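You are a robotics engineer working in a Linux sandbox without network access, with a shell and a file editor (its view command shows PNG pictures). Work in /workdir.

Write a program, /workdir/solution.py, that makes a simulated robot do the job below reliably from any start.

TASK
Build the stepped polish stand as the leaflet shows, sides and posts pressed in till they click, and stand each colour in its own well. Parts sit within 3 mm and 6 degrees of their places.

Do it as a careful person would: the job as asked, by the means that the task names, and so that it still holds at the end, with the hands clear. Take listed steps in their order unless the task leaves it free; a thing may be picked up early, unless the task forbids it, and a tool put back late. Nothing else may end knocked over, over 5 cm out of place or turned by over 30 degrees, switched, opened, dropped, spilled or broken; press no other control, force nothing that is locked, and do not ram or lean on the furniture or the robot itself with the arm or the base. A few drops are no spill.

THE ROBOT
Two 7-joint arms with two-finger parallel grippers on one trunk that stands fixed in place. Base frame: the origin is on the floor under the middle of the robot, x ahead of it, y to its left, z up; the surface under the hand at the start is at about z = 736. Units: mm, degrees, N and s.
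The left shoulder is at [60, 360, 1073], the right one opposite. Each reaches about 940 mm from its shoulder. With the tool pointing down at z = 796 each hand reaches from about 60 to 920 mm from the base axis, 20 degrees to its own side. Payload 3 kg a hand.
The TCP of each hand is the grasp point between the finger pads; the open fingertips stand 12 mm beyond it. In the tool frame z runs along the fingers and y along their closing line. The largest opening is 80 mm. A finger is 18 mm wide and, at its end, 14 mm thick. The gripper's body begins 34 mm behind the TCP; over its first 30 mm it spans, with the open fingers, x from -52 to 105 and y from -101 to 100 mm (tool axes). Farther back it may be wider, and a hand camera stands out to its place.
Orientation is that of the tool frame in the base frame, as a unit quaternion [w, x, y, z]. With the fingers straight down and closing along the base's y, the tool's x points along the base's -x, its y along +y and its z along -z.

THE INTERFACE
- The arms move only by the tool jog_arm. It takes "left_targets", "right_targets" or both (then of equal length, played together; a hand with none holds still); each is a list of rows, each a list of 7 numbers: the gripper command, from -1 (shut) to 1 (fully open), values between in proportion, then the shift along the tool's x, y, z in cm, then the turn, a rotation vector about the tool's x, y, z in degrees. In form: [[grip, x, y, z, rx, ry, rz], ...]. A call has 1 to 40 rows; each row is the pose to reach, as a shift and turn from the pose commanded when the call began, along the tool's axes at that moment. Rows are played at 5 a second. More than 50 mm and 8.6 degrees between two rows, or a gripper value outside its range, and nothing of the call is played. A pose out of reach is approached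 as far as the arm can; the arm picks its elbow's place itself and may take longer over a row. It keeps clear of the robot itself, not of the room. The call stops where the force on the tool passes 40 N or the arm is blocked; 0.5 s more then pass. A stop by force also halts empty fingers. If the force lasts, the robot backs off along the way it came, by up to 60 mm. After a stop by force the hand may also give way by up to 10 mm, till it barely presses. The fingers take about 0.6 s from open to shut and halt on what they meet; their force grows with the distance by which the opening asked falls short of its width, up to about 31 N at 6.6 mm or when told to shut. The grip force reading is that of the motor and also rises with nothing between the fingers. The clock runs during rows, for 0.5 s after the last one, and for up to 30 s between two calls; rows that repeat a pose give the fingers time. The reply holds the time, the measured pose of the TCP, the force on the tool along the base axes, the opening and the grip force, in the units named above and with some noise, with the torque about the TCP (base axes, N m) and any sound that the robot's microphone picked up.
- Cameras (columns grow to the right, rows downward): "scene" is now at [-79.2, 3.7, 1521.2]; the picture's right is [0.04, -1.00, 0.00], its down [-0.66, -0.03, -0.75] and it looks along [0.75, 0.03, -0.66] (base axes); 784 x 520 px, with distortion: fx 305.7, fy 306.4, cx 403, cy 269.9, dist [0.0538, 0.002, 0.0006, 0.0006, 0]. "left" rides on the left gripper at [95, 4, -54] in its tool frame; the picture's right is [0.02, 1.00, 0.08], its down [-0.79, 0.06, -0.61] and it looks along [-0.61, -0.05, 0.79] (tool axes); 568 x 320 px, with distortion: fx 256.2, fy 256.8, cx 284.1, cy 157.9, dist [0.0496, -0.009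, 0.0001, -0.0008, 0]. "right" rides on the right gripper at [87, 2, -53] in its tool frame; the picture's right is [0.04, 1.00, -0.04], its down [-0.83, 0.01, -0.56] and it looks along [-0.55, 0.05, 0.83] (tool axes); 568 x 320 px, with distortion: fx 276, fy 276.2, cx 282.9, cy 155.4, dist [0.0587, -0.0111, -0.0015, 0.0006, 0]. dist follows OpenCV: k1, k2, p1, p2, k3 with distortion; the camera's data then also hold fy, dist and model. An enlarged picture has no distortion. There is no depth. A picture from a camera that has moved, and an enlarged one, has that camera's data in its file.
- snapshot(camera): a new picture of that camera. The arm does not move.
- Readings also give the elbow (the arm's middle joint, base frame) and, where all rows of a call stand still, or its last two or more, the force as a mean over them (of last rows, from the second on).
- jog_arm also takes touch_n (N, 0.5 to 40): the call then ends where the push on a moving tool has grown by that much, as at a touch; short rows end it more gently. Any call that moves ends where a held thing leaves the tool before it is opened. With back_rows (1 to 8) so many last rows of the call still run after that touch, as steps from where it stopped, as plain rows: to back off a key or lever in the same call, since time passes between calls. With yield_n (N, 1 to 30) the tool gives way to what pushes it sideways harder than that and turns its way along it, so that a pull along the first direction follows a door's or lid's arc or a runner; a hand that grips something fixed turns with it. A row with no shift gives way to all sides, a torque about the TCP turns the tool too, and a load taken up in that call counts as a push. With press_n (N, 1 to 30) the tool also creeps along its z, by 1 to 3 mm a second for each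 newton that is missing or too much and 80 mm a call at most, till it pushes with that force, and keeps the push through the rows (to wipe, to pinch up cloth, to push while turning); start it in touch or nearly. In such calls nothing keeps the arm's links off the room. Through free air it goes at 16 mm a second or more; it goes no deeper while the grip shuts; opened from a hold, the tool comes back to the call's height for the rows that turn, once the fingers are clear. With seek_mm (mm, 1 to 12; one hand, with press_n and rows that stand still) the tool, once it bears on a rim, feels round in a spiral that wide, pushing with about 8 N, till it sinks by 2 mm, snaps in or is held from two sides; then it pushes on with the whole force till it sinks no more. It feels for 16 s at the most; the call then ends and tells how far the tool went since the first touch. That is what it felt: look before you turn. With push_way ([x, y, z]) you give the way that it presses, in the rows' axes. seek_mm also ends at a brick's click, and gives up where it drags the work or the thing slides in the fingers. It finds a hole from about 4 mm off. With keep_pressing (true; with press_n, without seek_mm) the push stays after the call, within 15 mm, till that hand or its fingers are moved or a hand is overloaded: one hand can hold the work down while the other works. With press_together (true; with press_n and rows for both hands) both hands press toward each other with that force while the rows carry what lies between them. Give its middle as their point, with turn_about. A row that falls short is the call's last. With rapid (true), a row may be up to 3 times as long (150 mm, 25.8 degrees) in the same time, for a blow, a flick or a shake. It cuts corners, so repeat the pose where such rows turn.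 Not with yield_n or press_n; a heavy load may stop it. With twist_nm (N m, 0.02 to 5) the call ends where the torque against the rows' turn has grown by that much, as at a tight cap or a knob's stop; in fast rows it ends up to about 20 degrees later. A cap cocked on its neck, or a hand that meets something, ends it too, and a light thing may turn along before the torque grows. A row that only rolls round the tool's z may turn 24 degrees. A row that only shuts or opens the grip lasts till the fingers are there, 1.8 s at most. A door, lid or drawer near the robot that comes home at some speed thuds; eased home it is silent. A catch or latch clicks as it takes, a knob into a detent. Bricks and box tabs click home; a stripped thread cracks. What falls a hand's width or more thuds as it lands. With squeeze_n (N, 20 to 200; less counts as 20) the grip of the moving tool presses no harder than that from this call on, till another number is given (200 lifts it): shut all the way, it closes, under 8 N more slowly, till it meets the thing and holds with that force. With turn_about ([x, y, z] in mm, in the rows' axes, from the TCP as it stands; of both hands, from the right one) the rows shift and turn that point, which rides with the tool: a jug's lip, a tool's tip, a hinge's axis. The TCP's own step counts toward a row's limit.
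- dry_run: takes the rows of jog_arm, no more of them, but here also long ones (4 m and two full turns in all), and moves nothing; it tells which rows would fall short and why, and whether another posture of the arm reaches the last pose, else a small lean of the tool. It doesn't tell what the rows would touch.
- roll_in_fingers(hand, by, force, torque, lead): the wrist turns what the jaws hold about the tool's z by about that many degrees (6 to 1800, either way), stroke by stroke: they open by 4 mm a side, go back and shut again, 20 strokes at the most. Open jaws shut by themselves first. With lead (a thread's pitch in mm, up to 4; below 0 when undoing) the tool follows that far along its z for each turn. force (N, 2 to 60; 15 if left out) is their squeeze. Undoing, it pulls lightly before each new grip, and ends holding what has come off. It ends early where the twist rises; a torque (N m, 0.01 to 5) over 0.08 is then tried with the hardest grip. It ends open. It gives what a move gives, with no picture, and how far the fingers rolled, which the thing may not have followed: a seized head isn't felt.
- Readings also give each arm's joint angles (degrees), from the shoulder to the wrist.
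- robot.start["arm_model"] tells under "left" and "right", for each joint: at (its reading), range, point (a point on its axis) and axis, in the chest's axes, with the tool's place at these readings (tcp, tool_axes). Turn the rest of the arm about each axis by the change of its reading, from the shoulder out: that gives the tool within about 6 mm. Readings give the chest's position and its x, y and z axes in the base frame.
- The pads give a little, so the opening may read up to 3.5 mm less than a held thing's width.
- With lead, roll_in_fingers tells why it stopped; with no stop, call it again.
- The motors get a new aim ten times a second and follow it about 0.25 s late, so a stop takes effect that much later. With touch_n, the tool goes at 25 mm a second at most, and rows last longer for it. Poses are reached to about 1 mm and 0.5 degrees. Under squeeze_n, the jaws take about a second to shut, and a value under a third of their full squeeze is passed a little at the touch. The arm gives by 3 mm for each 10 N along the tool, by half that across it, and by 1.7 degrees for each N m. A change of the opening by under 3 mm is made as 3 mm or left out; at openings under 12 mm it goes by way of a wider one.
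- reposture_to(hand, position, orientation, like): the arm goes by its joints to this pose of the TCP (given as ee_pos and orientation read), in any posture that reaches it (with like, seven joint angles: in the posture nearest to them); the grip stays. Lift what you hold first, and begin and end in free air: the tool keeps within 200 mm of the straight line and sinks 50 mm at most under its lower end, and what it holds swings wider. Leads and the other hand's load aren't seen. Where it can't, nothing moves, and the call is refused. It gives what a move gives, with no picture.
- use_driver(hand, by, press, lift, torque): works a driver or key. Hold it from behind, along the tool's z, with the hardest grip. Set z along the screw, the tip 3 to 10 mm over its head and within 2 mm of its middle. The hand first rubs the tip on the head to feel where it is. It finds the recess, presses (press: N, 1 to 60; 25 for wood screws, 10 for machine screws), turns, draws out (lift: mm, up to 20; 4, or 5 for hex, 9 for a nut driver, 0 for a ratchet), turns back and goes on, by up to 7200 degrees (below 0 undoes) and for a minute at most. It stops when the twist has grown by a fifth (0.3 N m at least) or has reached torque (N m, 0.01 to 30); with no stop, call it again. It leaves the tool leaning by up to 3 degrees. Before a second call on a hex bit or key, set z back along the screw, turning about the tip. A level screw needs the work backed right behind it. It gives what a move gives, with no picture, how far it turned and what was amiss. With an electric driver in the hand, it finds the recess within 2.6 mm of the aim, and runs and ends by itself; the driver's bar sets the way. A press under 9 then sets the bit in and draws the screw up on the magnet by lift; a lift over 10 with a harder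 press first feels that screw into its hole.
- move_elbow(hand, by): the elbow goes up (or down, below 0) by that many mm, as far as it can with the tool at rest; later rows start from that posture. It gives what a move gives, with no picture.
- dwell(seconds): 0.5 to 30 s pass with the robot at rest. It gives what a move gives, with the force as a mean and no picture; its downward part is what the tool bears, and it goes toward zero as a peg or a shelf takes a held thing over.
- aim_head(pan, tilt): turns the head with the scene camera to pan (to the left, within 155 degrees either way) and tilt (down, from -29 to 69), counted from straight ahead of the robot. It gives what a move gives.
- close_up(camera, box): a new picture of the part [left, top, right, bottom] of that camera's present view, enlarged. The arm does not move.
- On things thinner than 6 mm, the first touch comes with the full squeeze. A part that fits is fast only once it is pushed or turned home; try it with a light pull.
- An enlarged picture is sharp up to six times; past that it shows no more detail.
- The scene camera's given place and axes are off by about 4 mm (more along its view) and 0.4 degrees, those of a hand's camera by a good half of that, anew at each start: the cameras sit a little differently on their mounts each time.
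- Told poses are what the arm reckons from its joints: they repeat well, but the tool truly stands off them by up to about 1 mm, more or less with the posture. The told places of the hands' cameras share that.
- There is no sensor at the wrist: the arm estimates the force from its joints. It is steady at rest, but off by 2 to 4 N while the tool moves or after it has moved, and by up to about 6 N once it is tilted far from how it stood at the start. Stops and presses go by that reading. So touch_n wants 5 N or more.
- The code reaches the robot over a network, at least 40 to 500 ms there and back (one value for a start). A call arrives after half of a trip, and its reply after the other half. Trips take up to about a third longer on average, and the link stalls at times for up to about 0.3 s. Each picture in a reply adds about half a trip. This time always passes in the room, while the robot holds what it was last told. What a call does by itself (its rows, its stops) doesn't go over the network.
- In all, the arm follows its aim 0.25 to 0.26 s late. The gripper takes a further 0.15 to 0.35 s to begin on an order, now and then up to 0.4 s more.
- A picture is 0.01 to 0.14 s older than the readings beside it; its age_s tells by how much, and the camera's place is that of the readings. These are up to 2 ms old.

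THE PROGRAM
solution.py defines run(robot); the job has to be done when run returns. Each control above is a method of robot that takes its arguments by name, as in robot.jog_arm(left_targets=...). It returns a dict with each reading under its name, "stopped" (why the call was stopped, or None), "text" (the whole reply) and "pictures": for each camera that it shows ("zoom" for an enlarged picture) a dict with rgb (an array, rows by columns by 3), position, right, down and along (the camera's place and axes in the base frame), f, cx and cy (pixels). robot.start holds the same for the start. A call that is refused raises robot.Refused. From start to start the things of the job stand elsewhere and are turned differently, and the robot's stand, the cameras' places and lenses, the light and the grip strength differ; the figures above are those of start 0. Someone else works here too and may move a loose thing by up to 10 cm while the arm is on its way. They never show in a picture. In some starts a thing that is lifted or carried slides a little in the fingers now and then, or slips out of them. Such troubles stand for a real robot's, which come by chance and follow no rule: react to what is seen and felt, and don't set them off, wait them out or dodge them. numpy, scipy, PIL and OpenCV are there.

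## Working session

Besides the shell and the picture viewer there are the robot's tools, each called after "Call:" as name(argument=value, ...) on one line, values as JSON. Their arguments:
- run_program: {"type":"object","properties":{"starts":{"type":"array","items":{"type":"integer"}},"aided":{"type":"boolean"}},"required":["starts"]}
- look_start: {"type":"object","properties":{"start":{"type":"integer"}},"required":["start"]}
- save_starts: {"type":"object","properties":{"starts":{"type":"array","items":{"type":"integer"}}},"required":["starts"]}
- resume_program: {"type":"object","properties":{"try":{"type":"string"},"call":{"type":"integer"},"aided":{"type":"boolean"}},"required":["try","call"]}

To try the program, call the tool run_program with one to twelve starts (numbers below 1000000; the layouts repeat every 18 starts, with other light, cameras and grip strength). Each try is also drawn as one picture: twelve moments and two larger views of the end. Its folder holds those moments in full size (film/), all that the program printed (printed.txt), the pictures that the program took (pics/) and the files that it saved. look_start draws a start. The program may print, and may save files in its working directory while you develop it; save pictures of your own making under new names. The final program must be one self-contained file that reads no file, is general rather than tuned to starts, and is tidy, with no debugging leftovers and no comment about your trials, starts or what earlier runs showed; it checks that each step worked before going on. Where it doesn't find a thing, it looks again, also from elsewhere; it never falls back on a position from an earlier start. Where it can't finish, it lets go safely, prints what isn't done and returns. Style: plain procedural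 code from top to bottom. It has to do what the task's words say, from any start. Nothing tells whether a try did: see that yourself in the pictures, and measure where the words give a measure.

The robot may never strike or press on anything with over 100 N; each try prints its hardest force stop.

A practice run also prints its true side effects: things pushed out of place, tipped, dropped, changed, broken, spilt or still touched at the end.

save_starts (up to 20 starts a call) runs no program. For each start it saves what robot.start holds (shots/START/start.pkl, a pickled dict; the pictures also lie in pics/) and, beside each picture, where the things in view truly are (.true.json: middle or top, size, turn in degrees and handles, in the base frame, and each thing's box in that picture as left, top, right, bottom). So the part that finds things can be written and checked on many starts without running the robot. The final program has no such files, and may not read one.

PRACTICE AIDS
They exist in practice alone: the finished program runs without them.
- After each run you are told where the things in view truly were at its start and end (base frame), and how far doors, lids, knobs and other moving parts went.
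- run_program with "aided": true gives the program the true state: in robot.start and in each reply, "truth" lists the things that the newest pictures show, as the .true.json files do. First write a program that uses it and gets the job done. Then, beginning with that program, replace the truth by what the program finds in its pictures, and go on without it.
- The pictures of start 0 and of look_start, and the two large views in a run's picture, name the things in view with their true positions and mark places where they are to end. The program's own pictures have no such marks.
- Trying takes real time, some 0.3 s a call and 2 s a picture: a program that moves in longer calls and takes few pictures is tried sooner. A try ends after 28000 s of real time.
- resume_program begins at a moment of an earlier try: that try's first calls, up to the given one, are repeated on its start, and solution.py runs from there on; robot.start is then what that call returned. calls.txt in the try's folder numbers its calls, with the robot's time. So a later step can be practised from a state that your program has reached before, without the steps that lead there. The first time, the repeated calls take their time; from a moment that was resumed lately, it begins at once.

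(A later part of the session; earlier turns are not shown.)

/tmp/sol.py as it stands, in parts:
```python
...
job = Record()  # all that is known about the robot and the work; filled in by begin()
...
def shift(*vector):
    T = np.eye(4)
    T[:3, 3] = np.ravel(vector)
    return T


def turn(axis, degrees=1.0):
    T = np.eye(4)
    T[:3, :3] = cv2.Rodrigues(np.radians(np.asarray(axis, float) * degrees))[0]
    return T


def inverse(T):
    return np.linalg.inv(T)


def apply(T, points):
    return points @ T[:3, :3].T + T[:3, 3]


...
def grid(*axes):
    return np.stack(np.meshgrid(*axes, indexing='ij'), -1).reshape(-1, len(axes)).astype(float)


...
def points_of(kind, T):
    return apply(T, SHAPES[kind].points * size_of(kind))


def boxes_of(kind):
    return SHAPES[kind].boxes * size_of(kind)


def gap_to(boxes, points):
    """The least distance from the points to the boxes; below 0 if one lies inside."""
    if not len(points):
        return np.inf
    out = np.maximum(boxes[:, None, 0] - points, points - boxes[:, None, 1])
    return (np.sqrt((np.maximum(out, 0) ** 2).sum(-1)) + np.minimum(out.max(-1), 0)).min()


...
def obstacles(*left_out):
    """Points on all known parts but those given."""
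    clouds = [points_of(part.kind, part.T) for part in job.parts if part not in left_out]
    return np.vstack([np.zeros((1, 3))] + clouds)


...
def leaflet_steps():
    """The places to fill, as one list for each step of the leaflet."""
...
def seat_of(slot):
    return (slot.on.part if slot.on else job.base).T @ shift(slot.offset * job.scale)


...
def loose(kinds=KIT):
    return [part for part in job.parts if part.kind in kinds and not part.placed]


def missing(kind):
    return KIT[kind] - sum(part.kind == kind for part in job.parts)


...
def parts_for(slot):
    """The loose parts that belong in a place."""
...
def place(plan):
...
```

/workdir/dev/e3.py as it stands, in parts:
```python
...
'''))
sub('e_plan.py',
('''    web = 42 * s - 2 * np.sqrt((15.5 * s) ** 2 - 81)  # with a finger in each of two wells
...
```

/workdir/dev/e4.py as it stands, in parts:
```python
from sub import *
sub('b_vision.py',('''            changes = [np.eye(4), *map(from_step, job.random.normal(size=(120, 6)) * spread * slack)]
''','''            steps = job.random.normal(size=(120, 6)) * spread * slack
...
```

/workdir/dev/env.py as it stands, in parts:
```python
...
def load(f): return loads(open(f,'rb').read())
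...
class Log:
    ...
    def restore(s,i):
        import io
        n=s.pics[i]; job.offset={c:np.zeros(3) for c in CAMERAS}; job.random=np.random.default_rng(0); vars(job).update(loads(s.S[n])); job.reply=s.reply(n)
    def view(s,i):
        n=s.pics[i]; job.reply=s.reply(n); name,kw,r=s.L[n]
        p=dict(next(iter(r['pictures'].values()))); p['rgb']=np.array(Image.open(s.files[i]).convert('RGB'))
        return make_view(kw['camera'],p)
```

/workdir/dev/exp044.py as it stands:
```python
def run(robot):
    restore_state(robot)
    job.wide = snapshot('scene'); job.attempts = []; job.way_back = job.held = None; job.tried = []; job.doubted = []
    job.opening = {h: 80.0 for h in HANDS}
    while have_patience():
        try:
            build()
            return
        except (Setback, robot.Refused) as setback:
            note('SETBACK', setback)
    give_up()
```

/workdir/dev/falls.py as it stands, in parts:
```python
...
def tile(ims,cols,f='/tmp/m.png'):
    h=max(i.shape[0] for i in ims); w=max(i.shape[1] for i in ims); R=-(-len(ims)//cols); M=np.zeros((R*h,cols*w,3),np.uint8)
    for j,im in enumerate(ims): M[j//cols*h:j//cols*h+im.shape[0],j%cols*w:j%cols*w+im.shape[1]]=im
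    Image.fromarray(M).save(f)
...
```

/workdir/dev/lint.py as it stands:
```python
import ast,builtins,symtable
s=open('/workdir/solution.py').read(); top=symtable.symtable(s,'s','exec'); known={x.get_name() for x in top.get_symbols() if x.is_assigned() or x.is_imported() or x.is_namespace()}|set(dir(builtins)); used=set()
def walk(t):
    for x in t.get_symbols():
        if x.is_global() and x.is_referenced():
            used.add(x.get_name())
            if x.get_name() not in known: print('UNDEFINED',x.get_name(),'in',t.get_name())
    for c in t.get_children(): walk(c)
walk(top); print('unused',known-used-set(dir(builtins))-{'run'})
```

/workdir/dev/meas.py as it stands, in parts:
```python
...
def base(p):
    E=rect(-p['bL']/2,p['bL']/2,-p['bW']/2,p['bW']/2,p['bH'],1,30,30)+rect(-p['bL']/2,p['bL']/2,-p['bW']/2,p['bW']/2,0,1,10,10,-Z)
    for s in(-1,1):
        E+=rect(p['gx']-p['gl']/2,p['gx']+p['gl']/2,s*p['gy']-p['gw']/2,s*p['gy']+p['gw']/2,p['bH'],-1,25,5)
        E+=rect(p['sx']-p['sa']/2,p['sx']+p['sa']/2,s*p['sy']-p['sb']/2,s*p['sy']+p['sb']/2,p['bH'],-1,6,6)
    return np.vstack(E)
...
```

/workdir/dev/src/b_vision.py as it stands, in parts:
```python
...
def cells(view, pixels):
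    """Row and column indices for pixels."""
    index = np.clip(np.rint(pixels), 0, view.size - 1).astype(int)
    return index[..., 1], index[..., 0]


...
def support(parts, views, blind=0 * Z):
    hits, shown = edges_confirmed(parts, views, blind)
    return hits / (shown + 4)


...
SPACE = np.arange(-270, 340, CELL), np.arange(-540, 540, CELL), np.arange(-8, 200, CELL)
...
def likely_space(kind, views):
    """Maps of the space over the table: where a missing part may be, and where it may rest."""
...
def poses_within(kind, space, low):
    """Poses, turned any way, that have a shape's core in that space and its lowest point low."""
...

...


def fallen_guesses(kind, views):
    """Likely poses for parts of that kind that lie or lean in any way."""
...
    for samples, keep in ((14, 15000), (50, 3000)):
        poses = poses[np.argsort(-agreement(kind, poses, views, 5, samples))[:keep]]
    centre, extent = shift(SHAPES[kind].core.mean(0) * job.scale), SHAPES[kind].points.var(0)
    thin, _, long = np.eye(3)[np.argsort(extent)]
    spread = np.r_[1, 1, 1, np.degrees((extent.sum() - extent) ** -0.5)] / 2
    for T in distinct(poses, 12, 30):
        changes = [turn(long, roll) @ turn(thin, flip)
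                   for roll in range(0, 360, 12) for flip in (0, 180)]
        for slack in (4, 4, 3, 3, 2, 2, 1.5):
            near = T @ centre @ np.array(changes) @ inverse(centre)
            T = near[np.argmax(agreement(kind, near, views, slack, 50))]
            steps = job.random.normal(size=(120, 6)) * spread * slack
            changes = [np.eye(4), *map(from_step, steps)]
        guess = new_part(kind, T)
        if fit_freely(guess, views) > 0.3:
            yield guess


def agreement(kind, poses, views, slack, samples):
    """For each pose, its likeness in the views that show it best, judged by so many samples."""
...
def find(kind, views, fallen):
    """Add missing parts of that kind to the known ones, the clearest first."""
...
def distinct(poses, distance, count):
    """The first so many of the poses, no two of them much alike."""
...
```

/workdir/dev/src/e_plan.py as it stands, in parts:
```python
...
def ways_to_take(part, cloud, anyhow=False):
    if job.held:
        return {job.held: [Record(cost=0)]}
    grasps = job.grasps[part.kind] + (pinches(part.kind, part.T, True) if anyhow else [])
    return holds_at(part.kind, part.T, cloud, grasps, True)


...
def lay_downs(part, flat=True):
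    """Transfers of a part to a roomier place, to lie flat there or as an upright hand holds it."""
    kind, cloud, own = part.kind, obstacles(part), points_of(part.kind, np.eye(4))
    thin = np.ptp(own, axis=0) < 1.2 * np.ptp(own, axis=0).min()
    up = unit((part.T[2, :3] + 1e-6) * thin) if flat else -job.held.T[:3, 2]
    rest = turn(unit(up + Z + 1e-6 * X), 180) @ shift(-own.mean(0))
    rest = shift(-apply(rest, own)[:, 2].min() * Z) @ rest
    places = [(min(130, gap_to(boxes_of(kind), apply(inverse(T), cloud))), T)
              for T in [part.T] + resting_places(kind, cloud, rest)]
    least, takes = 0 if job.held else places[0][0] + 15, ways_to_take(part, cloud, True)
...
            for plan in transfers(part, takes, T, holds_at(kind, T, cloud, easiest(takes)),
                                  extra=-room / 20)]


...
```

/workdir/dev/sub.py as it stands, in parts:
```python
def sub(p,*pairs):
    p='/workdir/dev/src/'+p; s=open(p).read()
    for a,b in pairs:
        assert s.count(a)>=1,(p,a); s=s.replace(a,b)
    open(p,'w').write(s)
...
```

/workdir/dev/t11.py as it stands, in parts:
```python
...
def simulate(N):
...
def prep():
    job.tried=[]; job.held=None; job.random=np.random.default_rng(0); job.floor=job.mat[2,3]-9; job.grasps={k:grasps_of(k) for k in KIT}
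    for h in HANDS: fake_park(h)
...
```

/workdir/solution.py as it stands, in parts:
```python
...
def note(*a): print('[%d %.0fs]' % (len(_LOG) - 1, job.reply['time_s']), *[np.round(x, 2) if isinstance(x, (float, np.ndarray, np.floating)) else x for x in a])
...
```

View /tmp/m.png

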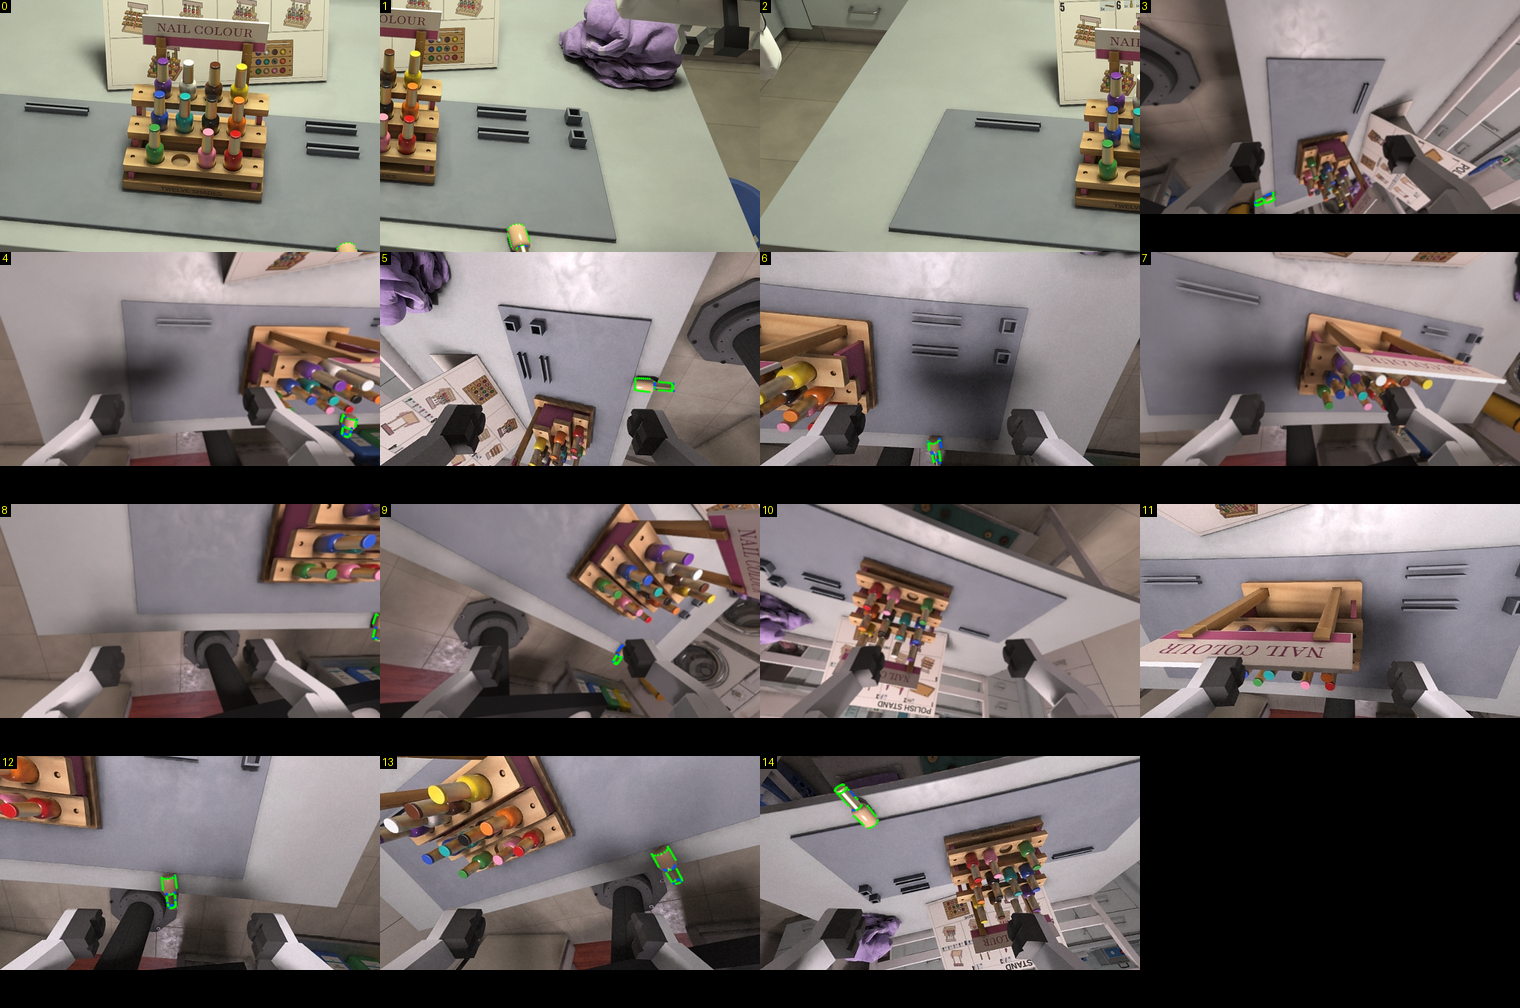

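```bash
cd /workdir/dev; cat > /tmp/e.py <<'E'
from sub import *
sub('b_vision.py',
('''def fallen_guesses(kind, views):
    """Likely poses for parts of that kind that lie or lean in any way."""
    poses = poses_within(kind, *likely_space(kind, views))
''','''def level_bottles(space):
    """Poses for a bottle that lies on the mat or the table with its belly in that space."""
    bellies = grid(*SPACE)[(space & (abs(SPACE[2] - 10) < 7)).ravel()]
    rests = [turn(Z, yaw) @ turn(Y, 90) @ shift(0, 0, -20) for yaw in range(0, 360, 15)]
    poses = np.tile(rests, (len(bellies), 1, 1, 1))
    poses[..., :3, 3] += bellies[:, None]
    return job.mat @ poses.reshape(-1, 4, 4)


def fallen_guesses(kind, views):
    """Likely poses for parts of that kind that lie or lean in any way."""
    space, low = likely_space(kind, views)
    poses = poses_within(kind, space, low)
    if kind == 'bottle':  # its cap may not stand out from what is behind it
        poses = np.concatenate([poses, level_bottles(space)])
'''))
sub('e_plan.py',
('''    least, takes = 0 if job.held else places[0][0] + 15, ways_to_take(part, cloud, True)
    return [plan for room, T in sorted(places[1:], key=lambda place: -place[0])[:30] if room > least
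''','''    least, takes = 0 if job.held else places[0][0] + 15, ways_to_take(part, cloud, True)
    places = sorted(places[1:], key=lambda place: -place[0])[:None if job.held else 30]
    return [plan for room, T in places if room > least
'''))
E
python3 - < /tmp/e.py
cat > t96.py <<'E'
"""all logged fallen-bottle searches: old result vs. present source"""
from env import *
import env,re
env.note=lambda *a:0
jobs=[]
for d in sorted(glob.glob('/workdir/runs/027*')+glob.glob('/workdir/runs/028*')+glob.glob('/workdir/runs/033*')+glob.glob('/workdir/runs/045*')):
    t=open(d+'/printed.txt').read(); seen={}
    for n,s in re.findall(r'\[(\d+) \d+s\]    cells.*\n\[\d+ \d+s\]    best bottle ([\d.]+)',t): seen.setdefault(int(n),s)
    jobs+=[(d.split('/')[-1],n,s) for n,s in list(seen.items())[:3 if '045' in d else 2]]
for run,n,s in jobs[int(sys.argv[1])::2]:
    G=Log(run); k=max(i for i,p in enumerate(G.pics) if p<=n); i=k
    while G.L[G.pics[i]][1]['camera']!='scene': i-=1
    G.restore(k); views=[G.view(j) for j in range(i-2,k+1)]; m=len(job.parts); t=time.time()
    find('bottle',views,True)
    print(run,n,len(views),'old',s,'%.0fs'%(time.time()-t),'missing',missing('bottle'),[(round(float(support([p],views)),2),np.round(apply(inverse(job.mat),points_of('bottle',p.T).mean(0))).tolist()) for p in job.parts[m:]],flush=True)
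E
export OMP_NUM_THREADS=1; (timeout 570 python3 t96.py 0 > /tmp/b0.txt 2>&1 &); timeout 570 python3 t96.py 1 > /tmp/b1.txt 2>&1; cat /tmp/b0.txt /tmp/b1.txt | sort
```

```text
027_start23 497 15 old 0.77 59s missing 0 [(0.78, [-21.0, -31.0, 87.0])]
027_start27 519 15 old 0.79 62s missing 0 [(0.78, [-43.0, -158.0, 14.0])]
027_start27 868 15 old 0.49 62s missing 0 [(0.78, [-72.0, 228.0, 15.0])]
027_start29 951 15 old 0.79 65s missing 0 [(0.79, [-165.0, -60.0, 15.0])]
027_start31 426 15 old 0.74 63s missing 0 [(0.73, [-74.0, -213.0, 15.0])]
027_start31 730 15 old 0.5 56s missing 1 []
027_start33 45 15 old 0.76 71s missing 0 [(0.76, [-154.0, -355.0, 36.0]), (0.73, [-155.0, -273.0, 36.0])]
027_start33 631 15 old 0.78 62s missing 0 [(0.77, [-52.0, -201.0, 16.0])]
027_start34 353 15 old 0.75 59s missing 0 [(0.74, [-124.0, -193.0, 14.0])]
027_start34 617 15 old 0.88 58s missing 0 [(0.87, [-18.0, -107.0, 112.0])]
028_start116 46 15 old 0.7 72s missing 0 [(0.73, [-89.0, -269.0, 34.0]), (0.71, [-90.0, -150.0, 32.0]), (0.71, [-98.0, -200.0, 33.0]), (0.65, [-135.0, -152.0, 32.0])]
045_start631 32 15 old 0.47 59s missing 1 []
045_start631 95 15 old 0.46 56s missing 1 []
```

```bash
cd /workdir/dev; sed -n '/^def hidden/,/^def measure/p' src/b_vision.py; cat > t95.py <<'E'
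from env import *
G=Log('045_start631'); G.restore(16); views=[G.view(i) for i in range(1,16)]
T0=job.mat@shift(-172.57,-235.73,6.33); ax=np.array([-1,.04,.02]); kind='bottle'
def near(P): return (np.linalg.norm(P[:,:3,3]-T0[:3,3],axis=1)<7)&(P[:,:3,2]@ax>.97)
space,low=likely_space(kind,views)
poses=np.concatenate([poses_within(kind,space,low),level_bottles(space)]); print(len(poses),near(poses).sum())
for samples,keep in ((14,15000),(50,3000)):
    a=agreement(kind,poses,views,5,samples); o=np.argsort(-a); print(np.flatnonzero(near(poses[o]))[:5],a[near(poses)].max(initial=0),a[o][[0,100,1000,keep]]); poses=poses[o[:keep]]
D=np.array(distinct(poses,12,300)); print(np.flatnonzero(near(D)),len(D)); print(np.round(apply(inverse(job.mat),D[:30,:3,3])).tolist())
E
OMP_NUM_THREADS=1 python3 t95.py
```

```text
def hidden(points, view, part):
    """Which of a part's points lie behind a hand, another part or the part itself."""
    blocks = view.hands + [(p.T, boxes_of(p.kind)) for p in job.parts
                           if p is not part and not p.kind == part.kind == 'base']
    if part.kind in ('side', 'post'):
        blocks.append((part.T, boxes_of(part.kind) + [[0.4], [-0.4]]))
    result = np.zeros(len(points), bool)
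    for T, boxes in blocks:
        eye = apply(inverse(T), view.T[:3, 3])
        rays = apply(inverse(T), points) - eye + 1e-9
        reach = (boxes[:, :, None] - eye) / rays
        enter, leave = reach.min(1).max(-1), reach.max(1).min(-1)
        short = 1 - 2 / np.linalg.norm(rays, axis=1)
        result |= ((enter < leave) & (enter > 0) & (enter < short)).any(0)
    return result


def likeness(kind, poses, view, slack, every=1):
    """For each pose, the share of the shape's edges that the picture has within slack mm."""
    result = []
    for batch in np.array_split(poses, len(poses) // 1500 + 1):
        points, along, facing = outline(kind, batch, view, every)
        pixels = project(view, points)
        run = project(view, points + along) - pixels
        way = np.rint(np.arctan2(run[..., 1], run[..., 0]) * DIRECTIONS / np.pi).astype(int)
        off = edge_distance(view)[(way % DIRECTIONS, *cells(view, pixels))]
        allowed = 1.5 + slack * view.focal[0] / np.linalg.norm(points - view.T[:3, 3], axis=-1)
        match = np.where(in_picture(view, pixels), np.clip(1 - (off / allowed) ** 2, 0, 1), 0.3)
        result.append((match * facing).sum(1) / np.maximum(facing.sum(1), 1))
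    return np.concatenate(result)


def measure(part, view, reach):
   cells 41073 poses 5696790
628736 13
[ 860 1279 1818 1852 9265] 0.7479412639674667 [0.85 0.79 0.74 0.66]
[ 220  889 1768 3102 4927] 0.7264393762570949 [0.81 0.74 0.69 0.66]
[193] 300
[[-2.0, 42.0, 107.0], [30.0, 39.0, 169.0], [-15.0, 76.0, 76.0], [6.0, 42.0, 135.0], [3.0, 92.0, 72.0], [-52.0, 7.0, 112.0], [7.0, 41.0, 188.0], [-52.0, -40.0, 150.0], [-3.0, -60.0, 129.0], [-5.0, -96.0, 35.0], [-46.0, -103.0, 130.0], [-61.0, -35.0, 61.0], [-10.0, 1.0, 148.0], [-52.0, 1.0, 108.0], [15.0, 98.0, 84.0], [-13.0, 35.0, 70.0], [-17.0, -59.0, 78.0], [7.0, -37.0, 134.0], [-33.0, -56.0, 183.0], [-47.0, -42.0, 70.0], [49.0, 47.0, 164.0], [-14.0, 40.0, 111.0], [7.0, 44.0, 108.0], [-72.0, -61.0, 117.0], [-13.0, -45.0, 152.0], [-67.0, -43.0, 118.0], [-14.0, 41.0, 106.0], [-121.0, -26.0, 165.0], [-64.0, -95.0, 82.0], [78.0, 52.0, 152.0]]
```

```bash
cd /workdir/dev; cat > /tmp/e.py <<'E'
from sub import *
sub('b_vision.py',
('''    poses = poses_within(kind, space, low)
    if kind == 'bottle':  # its cap may not stand out from what is behind it
        poses = np.concatenate([poses, level_bottles(space)])
''','''    yield from refined(kind, poses_within(kind, space, low), views)
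    if kind == 'bottle':  # its cap may not stand out, and the full stand has many like edges
        yield from refined(kind, level_bottles(space), views)


def refined(kind, poses, views):
    """Guesses, fitted to the pictures, that begin at the best of those rough poses."""
'''))
E
python3 - < /tmp/e.py; sed -i 's/poses=np.concatenate(.poses_within(kind,space,low),level_bottles(space).)/poses=level_bottles(space)/' t95.py; export OMP_NUM_THREADS=1; python3 t95.py
```

```text
128736 13
[ 1  2  3  4 19] 0.7479412639674667 [0.78 0.64 0.56 0.43]
[ 0  1  5 13 21] 0.7264393762570949 [0.73 0.6  0.53 0.49]
[0] 300
[[-173.0, -235.0, 10.0], [-90.0, 40.0, 16.0], [-90.0, -40.0, 10.0], [119.0, -29.0, 4.0], [79.0, -253.0, 4.0], [96.0, -254.0, 10.0], [107.0, 251.0, 4.0], [140.0, -42.0, 16.0], [90.0, -98.0, 16.0], [42.0, -202.0, 4.0], [85.0, -29.0, 4.0], [36.0, -254.0, 10.0], [124.0, 49.0, 16.0], [100.0, -36.0, 16.0], [70.0, -66.0, 16.0], [132.0, -98.0, 16.0], [85.0, 109.0, 10.0], [79.0, -203.0, 4.0], [-90.0, 110.0, 16.0], [137.0, 7.0, 16.0], [114.0, 14.0, 16.0], [106.0, 54.0, 4.0], [107.0, 277.0, 4.0], [96.0, -196.0, 10.0], [125.0, 47.0, 4.0], [113.0, -203.0, 4.0], [121.0, -5.0, 16.0], [146.0, -42.0, 4.0], [71.0, 67.0, 10.0], [95.0, -103.0, 4.0]]
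```

```bash
cd /workdir/dev; export OMP_NUM_THREADS=1; sed -i 's/    while have_patience():/    for _ in range(3):/' exp044.py; python3 build.py state=jobs/rp/s631.pkl exp044 debug && python3 lint.py; (python3 t96.py 0 > /tmp/b0.txt 2>&1 &); (python3 t96.py 1 > /tmp/b1.txt 2>&1 &) ; sleep 2
```

```text
2357 lines
unused set()
```

Call:
resume_program(try="042_start631", call=855, aided=false)

```text
start 631: the program ran to its end; ended at 1942 s after 107 calls; force stops 0; side effects: none; picture: runs/046_start631/film.png
truly, at the start (base frame, mm): header sign middle [869.0, 101.0, 779.0], turned 78.0 degrees; bottle ledge middle [652.0, 158.0, 760.0], turned 88.0 degrees; green tester bottle middle [625.0, -265.0, 790.0], turned -153.0 degrees; beige tester bottle middle [625.0, -418.0, 790.0], turned 72.0 degrees; pink tester bottle middle [643.0, -311.0, 790.0], turned -8.0 degrees; red tester bottle middle [614.0, -488.0, 790.0], turned 142.0 degrees; bottle ledge middle [722.0, 119.0, 760.0], turned 77.0 degrees; blue tester bottle middle [593.0, -387.0, 790.0], turned 17.0 degrees; teal tester bottle middle [537.0, -387.0, 790.0], turned -123.0 degrees; black tester bottle middle [550.0, -482.0, 790.0], turned -150.0 degrees; orange tester bottle middle [537.0, -347.0, 790.0], turned -27.0 degrees; bottle ledge middle [791.0, 123.0, 760.0], turned 73.0 degrees; purple tester bottle middle [633.0, -360.0, 790.0], turned 11.0 degrees; white tester bottle middle [596.0, -319.0, 790.0], turned -103.0 degrees; brown tester bottle middle [563.0, -257.0, 790.0], turned 176.0 degrees; yellow tester bottle middle [528.0, -443.0, 790.0], turned 26.0 degrees
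truly, at the end (base frame, mm): header sign middle [792.0, -150.0, 949.0], turned 78.0 degrees; bottle ledge middle [664.0, -122.0, 793.0], turned 77.0 degrees; green tester bottle middle [677.0, -62.0, 827.0], turned 117.0 degrees; beige tester bottle middle [669.0, -102.0, 827.0], turned -15.0 degrees; pink tester bottle middle [660.0, -141.0, 827.0], turned -101.0 degrees; red tester bottle middle [651.0, -181.0, 827.0], turned 113.0 degrees; bottle ledge middle [708.0, -132.0, 822.0], turned 77.0 degrees; blue tester bottle middle [721.0, -73.0, 856.0], turned 94.0 degrees; teal tester bottle middle [712.0, -112.0, 856.0], turned 166.0 degrees; black tester bottle middle [704.0, -152.0, 856.0], turned 165.0 degrees; orange tester bottle middle [695.0, -192.0, 856.0], turned -86.0 degrees; bottle ledge middle [753.0, -142.0, 851.0], turned 77.0 degrees; purple tester bottle middle [766.0, -83.0, 885.0], turned -163.0 degrees; white tester bottle middle [757.0, -122.0, 885.0], turned 121.0 degrees; brown tester bottle middle [748.0, -162.0, 885.0], turned -170.0 degrees; yellow tester bottle middle [739.0, -201.0, 885.0], turned -48.0 degrees
```

```bash
cd /workdir/dev; python3 build.py; grep -v steer ../runs/046_start631/printed.txt | grep "PLAN\|best\|SETBACK" | cut -c1-150; cat /tmp/b0.txt /tmp/b1.txt | sort | cut -c1-150; cat t42.py
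```

```text
2273 lines
[14 1726s]    best bottle 0.53
[32 1780s]    best bottle 0.76
[34 1780s] PLAN pass bottle right cost 7.16 at [-1.06  2.27 11.66] tilt -89.07 w 27.61 [ 0.    0.   60.62]
[61 1865s] PLAN stage bottle left cost 0.25 at [ 0.    0.35 60.65] tilt -0.09 w 16.47 None
[81 1895s] PLAN bottle 2 of the bottom ledge left cost 2.29 at [ 0.    0.   60.62] tilt -10.0 w 16.47 None
027_start23 497 15 old 0.77 71s missing 0 [(0.78, [-21.0, -31.0, 87.0])]
027_start27 519 15 old 0.79 76s missing 0 [(0.79, [-43.0, -158.0, 14.0])]
027_start27 868 15 old 0.49 101s missing 0 [(0.75, [-72.0, 228.0, 14.0])]
027_start29 951 15 old 0.79 112s missing 0 [(0.79, [-165.0, -60.0, 15.0])]
027_start31 426 15 old 0.74 102s missing 0 [(0.74, [-74.0, -213.0, 15.0])]
027_start31 730 15 old 0.5 86s missing 1 []
027_start33 45 15 old 0.76 90s missing 0 [(0.76, [-154.0, -355.0, 36.0]), (0.71, [-155.0, -273.0, 36.0])]
027_start33 631 15 old 0.78 78s missing 0 [(0.78, [-52.0, -201.0, 16.0])]
027_start34 353 15 old 0.75 79s missing 0 [(0.74, [-124.0, -193.0, 14.0])]
027_start34 617 15 old 0.88 75s missing 0 [(0.87, [-18.0, -107.0, 112.0])]
045_start631 32 15 old 0.47 72s missing 0 [(0.74, [-208.0, -242.0, 7.0])]
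from t11 import *
import env
def make(seed):
    rng=np.random.default_rng(seed); vars(job).update(load(f"jobs/job{seed%18}.pkl")); job.mat=job.base.T; prep()
    job.steps=leaflet_steps(); job.slots=sum(job.steps,[]); C=rng.uniform(20,200,(12,3))
    for x,c in zip(job.slots[8:],C): x.colour=c
    for x,c in zip(loose(['bottle']),rng.permutation(C)): x.colour=c
    N=int(rng.choice([0,0,1,1,2,2,3,3,4,4,5,6,7]+list(range(8,20))))
    for s in job.slots[:N]:
        p=parts_for(s)[0]; p.T=seat_of(s); p.placed=True; s.part=p
    s=job.slots[N]; p=parts_for(s)[0]; k=p.kind; own=points_of(k,np.eye(4))
    R={'side':turn(X,rng.choice([90,-90])),'post':turn(X,90)@turn(Z,rng.choice([0,90])),'sign':turn(Y,rng.choice([90,-90])),'ledge':turn(X,rng.choice([0,180])),'bottle':turn(X,90)}[k]
    R=turn(Z,rng.uniform(0,360))@R@shift(-own.mean(0)); R=shift(-apply(R,own)[:,2].min()*Z)@R
    u=rng.uniform(0,1); c=apply(inverse(job.mat),p.T[:3,3]*(1-u)+seat_of(s)[:3,3]*u)*(1,1,0)+np.r_[rng.normal(0,35,2),0]; cloud=obstacles(p)
    for r in range(0,250,4):
        for a in rng.permutation(12):
            q=c+r*turn(Z,30*a)[:3,0]; T=job.mat@shift(q)@R
            if abs(q[0])<85*job.scale and abs(q[1])<105*job.scale: T=shift((BASE_TOP*job.scale+.1)*Z)@T
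            p.T=T
            if q[0]>-165 and gap_to(boxes_of(k),apply(inverse(T),cloud))>0 and not overlaps(p) and not (N>5 and on_base(k,T)):
                if k=='bottle': p.colour=None
                return p,s,N,q
for seed in range(int(sys.argv[1]),int(sys.argv[2]),2) if __name__=='__main__' and len(sys.argv)==3 else map(int,sys.argv[2:]) if __name__=='__main__' else ():
    p,s,N,q=make(seed); print(seed,'N',N,p.kind,q[:2].round(),end=' '); simulate(1+N+(N in (0,2))+(3-N%4)*(N>7))
```

```bash
cd /workdir/dev; cat > t97.py <<'E'
"""a loose part stands up to 100 mm elsewhere: does the planner finish the step?"""
from t11 import *
def make(seed):
    rng=np.random.default_rng(seed); vars(job).update(load(f"jobs/job{seed%18}.pkl")); job.mat=job.base.T; prep(); job.doubted=[]
    job.steps=leaflet_steps(); job.slots=sum(job.steps,[]); C=rng.uniform(20,200,(12,3))
    for x,c in zip(job.slots[8:],C): x.colour=c
    for x,c in zip(loose(['bottle']),rng.permutation(C)): x.colour=c
    N=int(rng.choice([0,1,2,3,4,5,5,6,6,7,7]+list(range(8,20))))
    for s in job.slots[:N]:
        p=parts_for(s)[0]; p.T=seat_of(s); p.placed=True; s.part=p
    s=job.slots[N]; p=parts_for(s)[0]; k=p.kind; cloud=obstacles(p)
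    for _ in range(300):
        T=shift(rng.uniform(30,100)*turn(Z,rng.uniform(0,360))[:3,0])@p.T@turn(Z,rng.uniform(-20,20))
        x,y,_=points_of(k,inverse(job.mat)@T).T/job.scale
        if x.min()>-170 and x.max()<129 and abs(y).max()<396 and gap_to(boxes_of(k),apply(inverse(T),cloud))>4:
            p.T=T; break
    return p,s,N,apply(inverse(job.mat),p.T[:3,3])
if __name__=='__main__':
  for seed in range(int(sys.argv[1]),int(sys.argv[2]),2) if len(sys.argv)==3 and sys.argv[1]!='x' else map(int,sys.argv[2:]):
    p,s,N,q=make(seed); print(seed,'N',N,p.kind,q[:2].round(),end=' '); simulate(1+N+(N in (0,2))+(3-N%4)*(N>4))
E
export OMP_NUM_THREADS=1; (timeout 1100 python3 t97.py 0 300 > /tmp/m0.txt 2>&1 &); timeout 1100 python3 t97.py 1 300 > /tmp/m1.txt 2>&1; cat /tmp/m?.txt | wc -l; grep -h FAIL /tmp/m?.txt | cut -c1-200
```

```text
Still running in the background as job /tmp/bash_jobs.1000/348976561878 (pid 18043).
```

```bash
cat /tmp/bash_jobs.1000/348976561878/stdout; grep -h -B3 Error /tmp/m?.txt; awk '{print $4}' /tmp/m?.txt | sort | uniq -c
```

```text
300
33 N 1 side [  70. -314.] post>:r0.6/w16(12s) bott>:r1.7d post>:r2.0/w16 bott>:r1.8d FAIL no way was found to fetch the right side 34s
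    165 bottle
     66 ledge
     28 post
     27 side
     14 sign
```

```bash
cd /workdir/dev && python3 build.py && python3 lint.py; grep -c "note(" ../solution.py; grep -c "#D" ../solution.py; awk 'length>100' ../solution.py; grep -n "open(\|pickle\|\.load" ../solution.py; head -17 ../solution.py; rm -rf src_047; cp -r src src_047
```

```text
2273 lines
unused set()
0
0
"""Build the stepped polish stand and stand each bottle in the well that the leaflet gives it.

Every part is found by matching a model of its edges to the pictures. It is looked at again
before it is gripped, once more in the fingers above its place, and after it is let go.
Lengths are in mm and angles in degrees; poses are 4 x 4 matrices in the robot's base frame.
A part's own frame has its origin in the middle of its underside, x towards the back of the
finished stand and y towards its left.
"""
import itertools

import cv2
import numpy as np
from scipy.linalg import block_diag
from scipy.ndimage import distance_transform_edt
from scipy.optimize import linear_sum_assignment
from scipy.spatial.transform import Rotation
```

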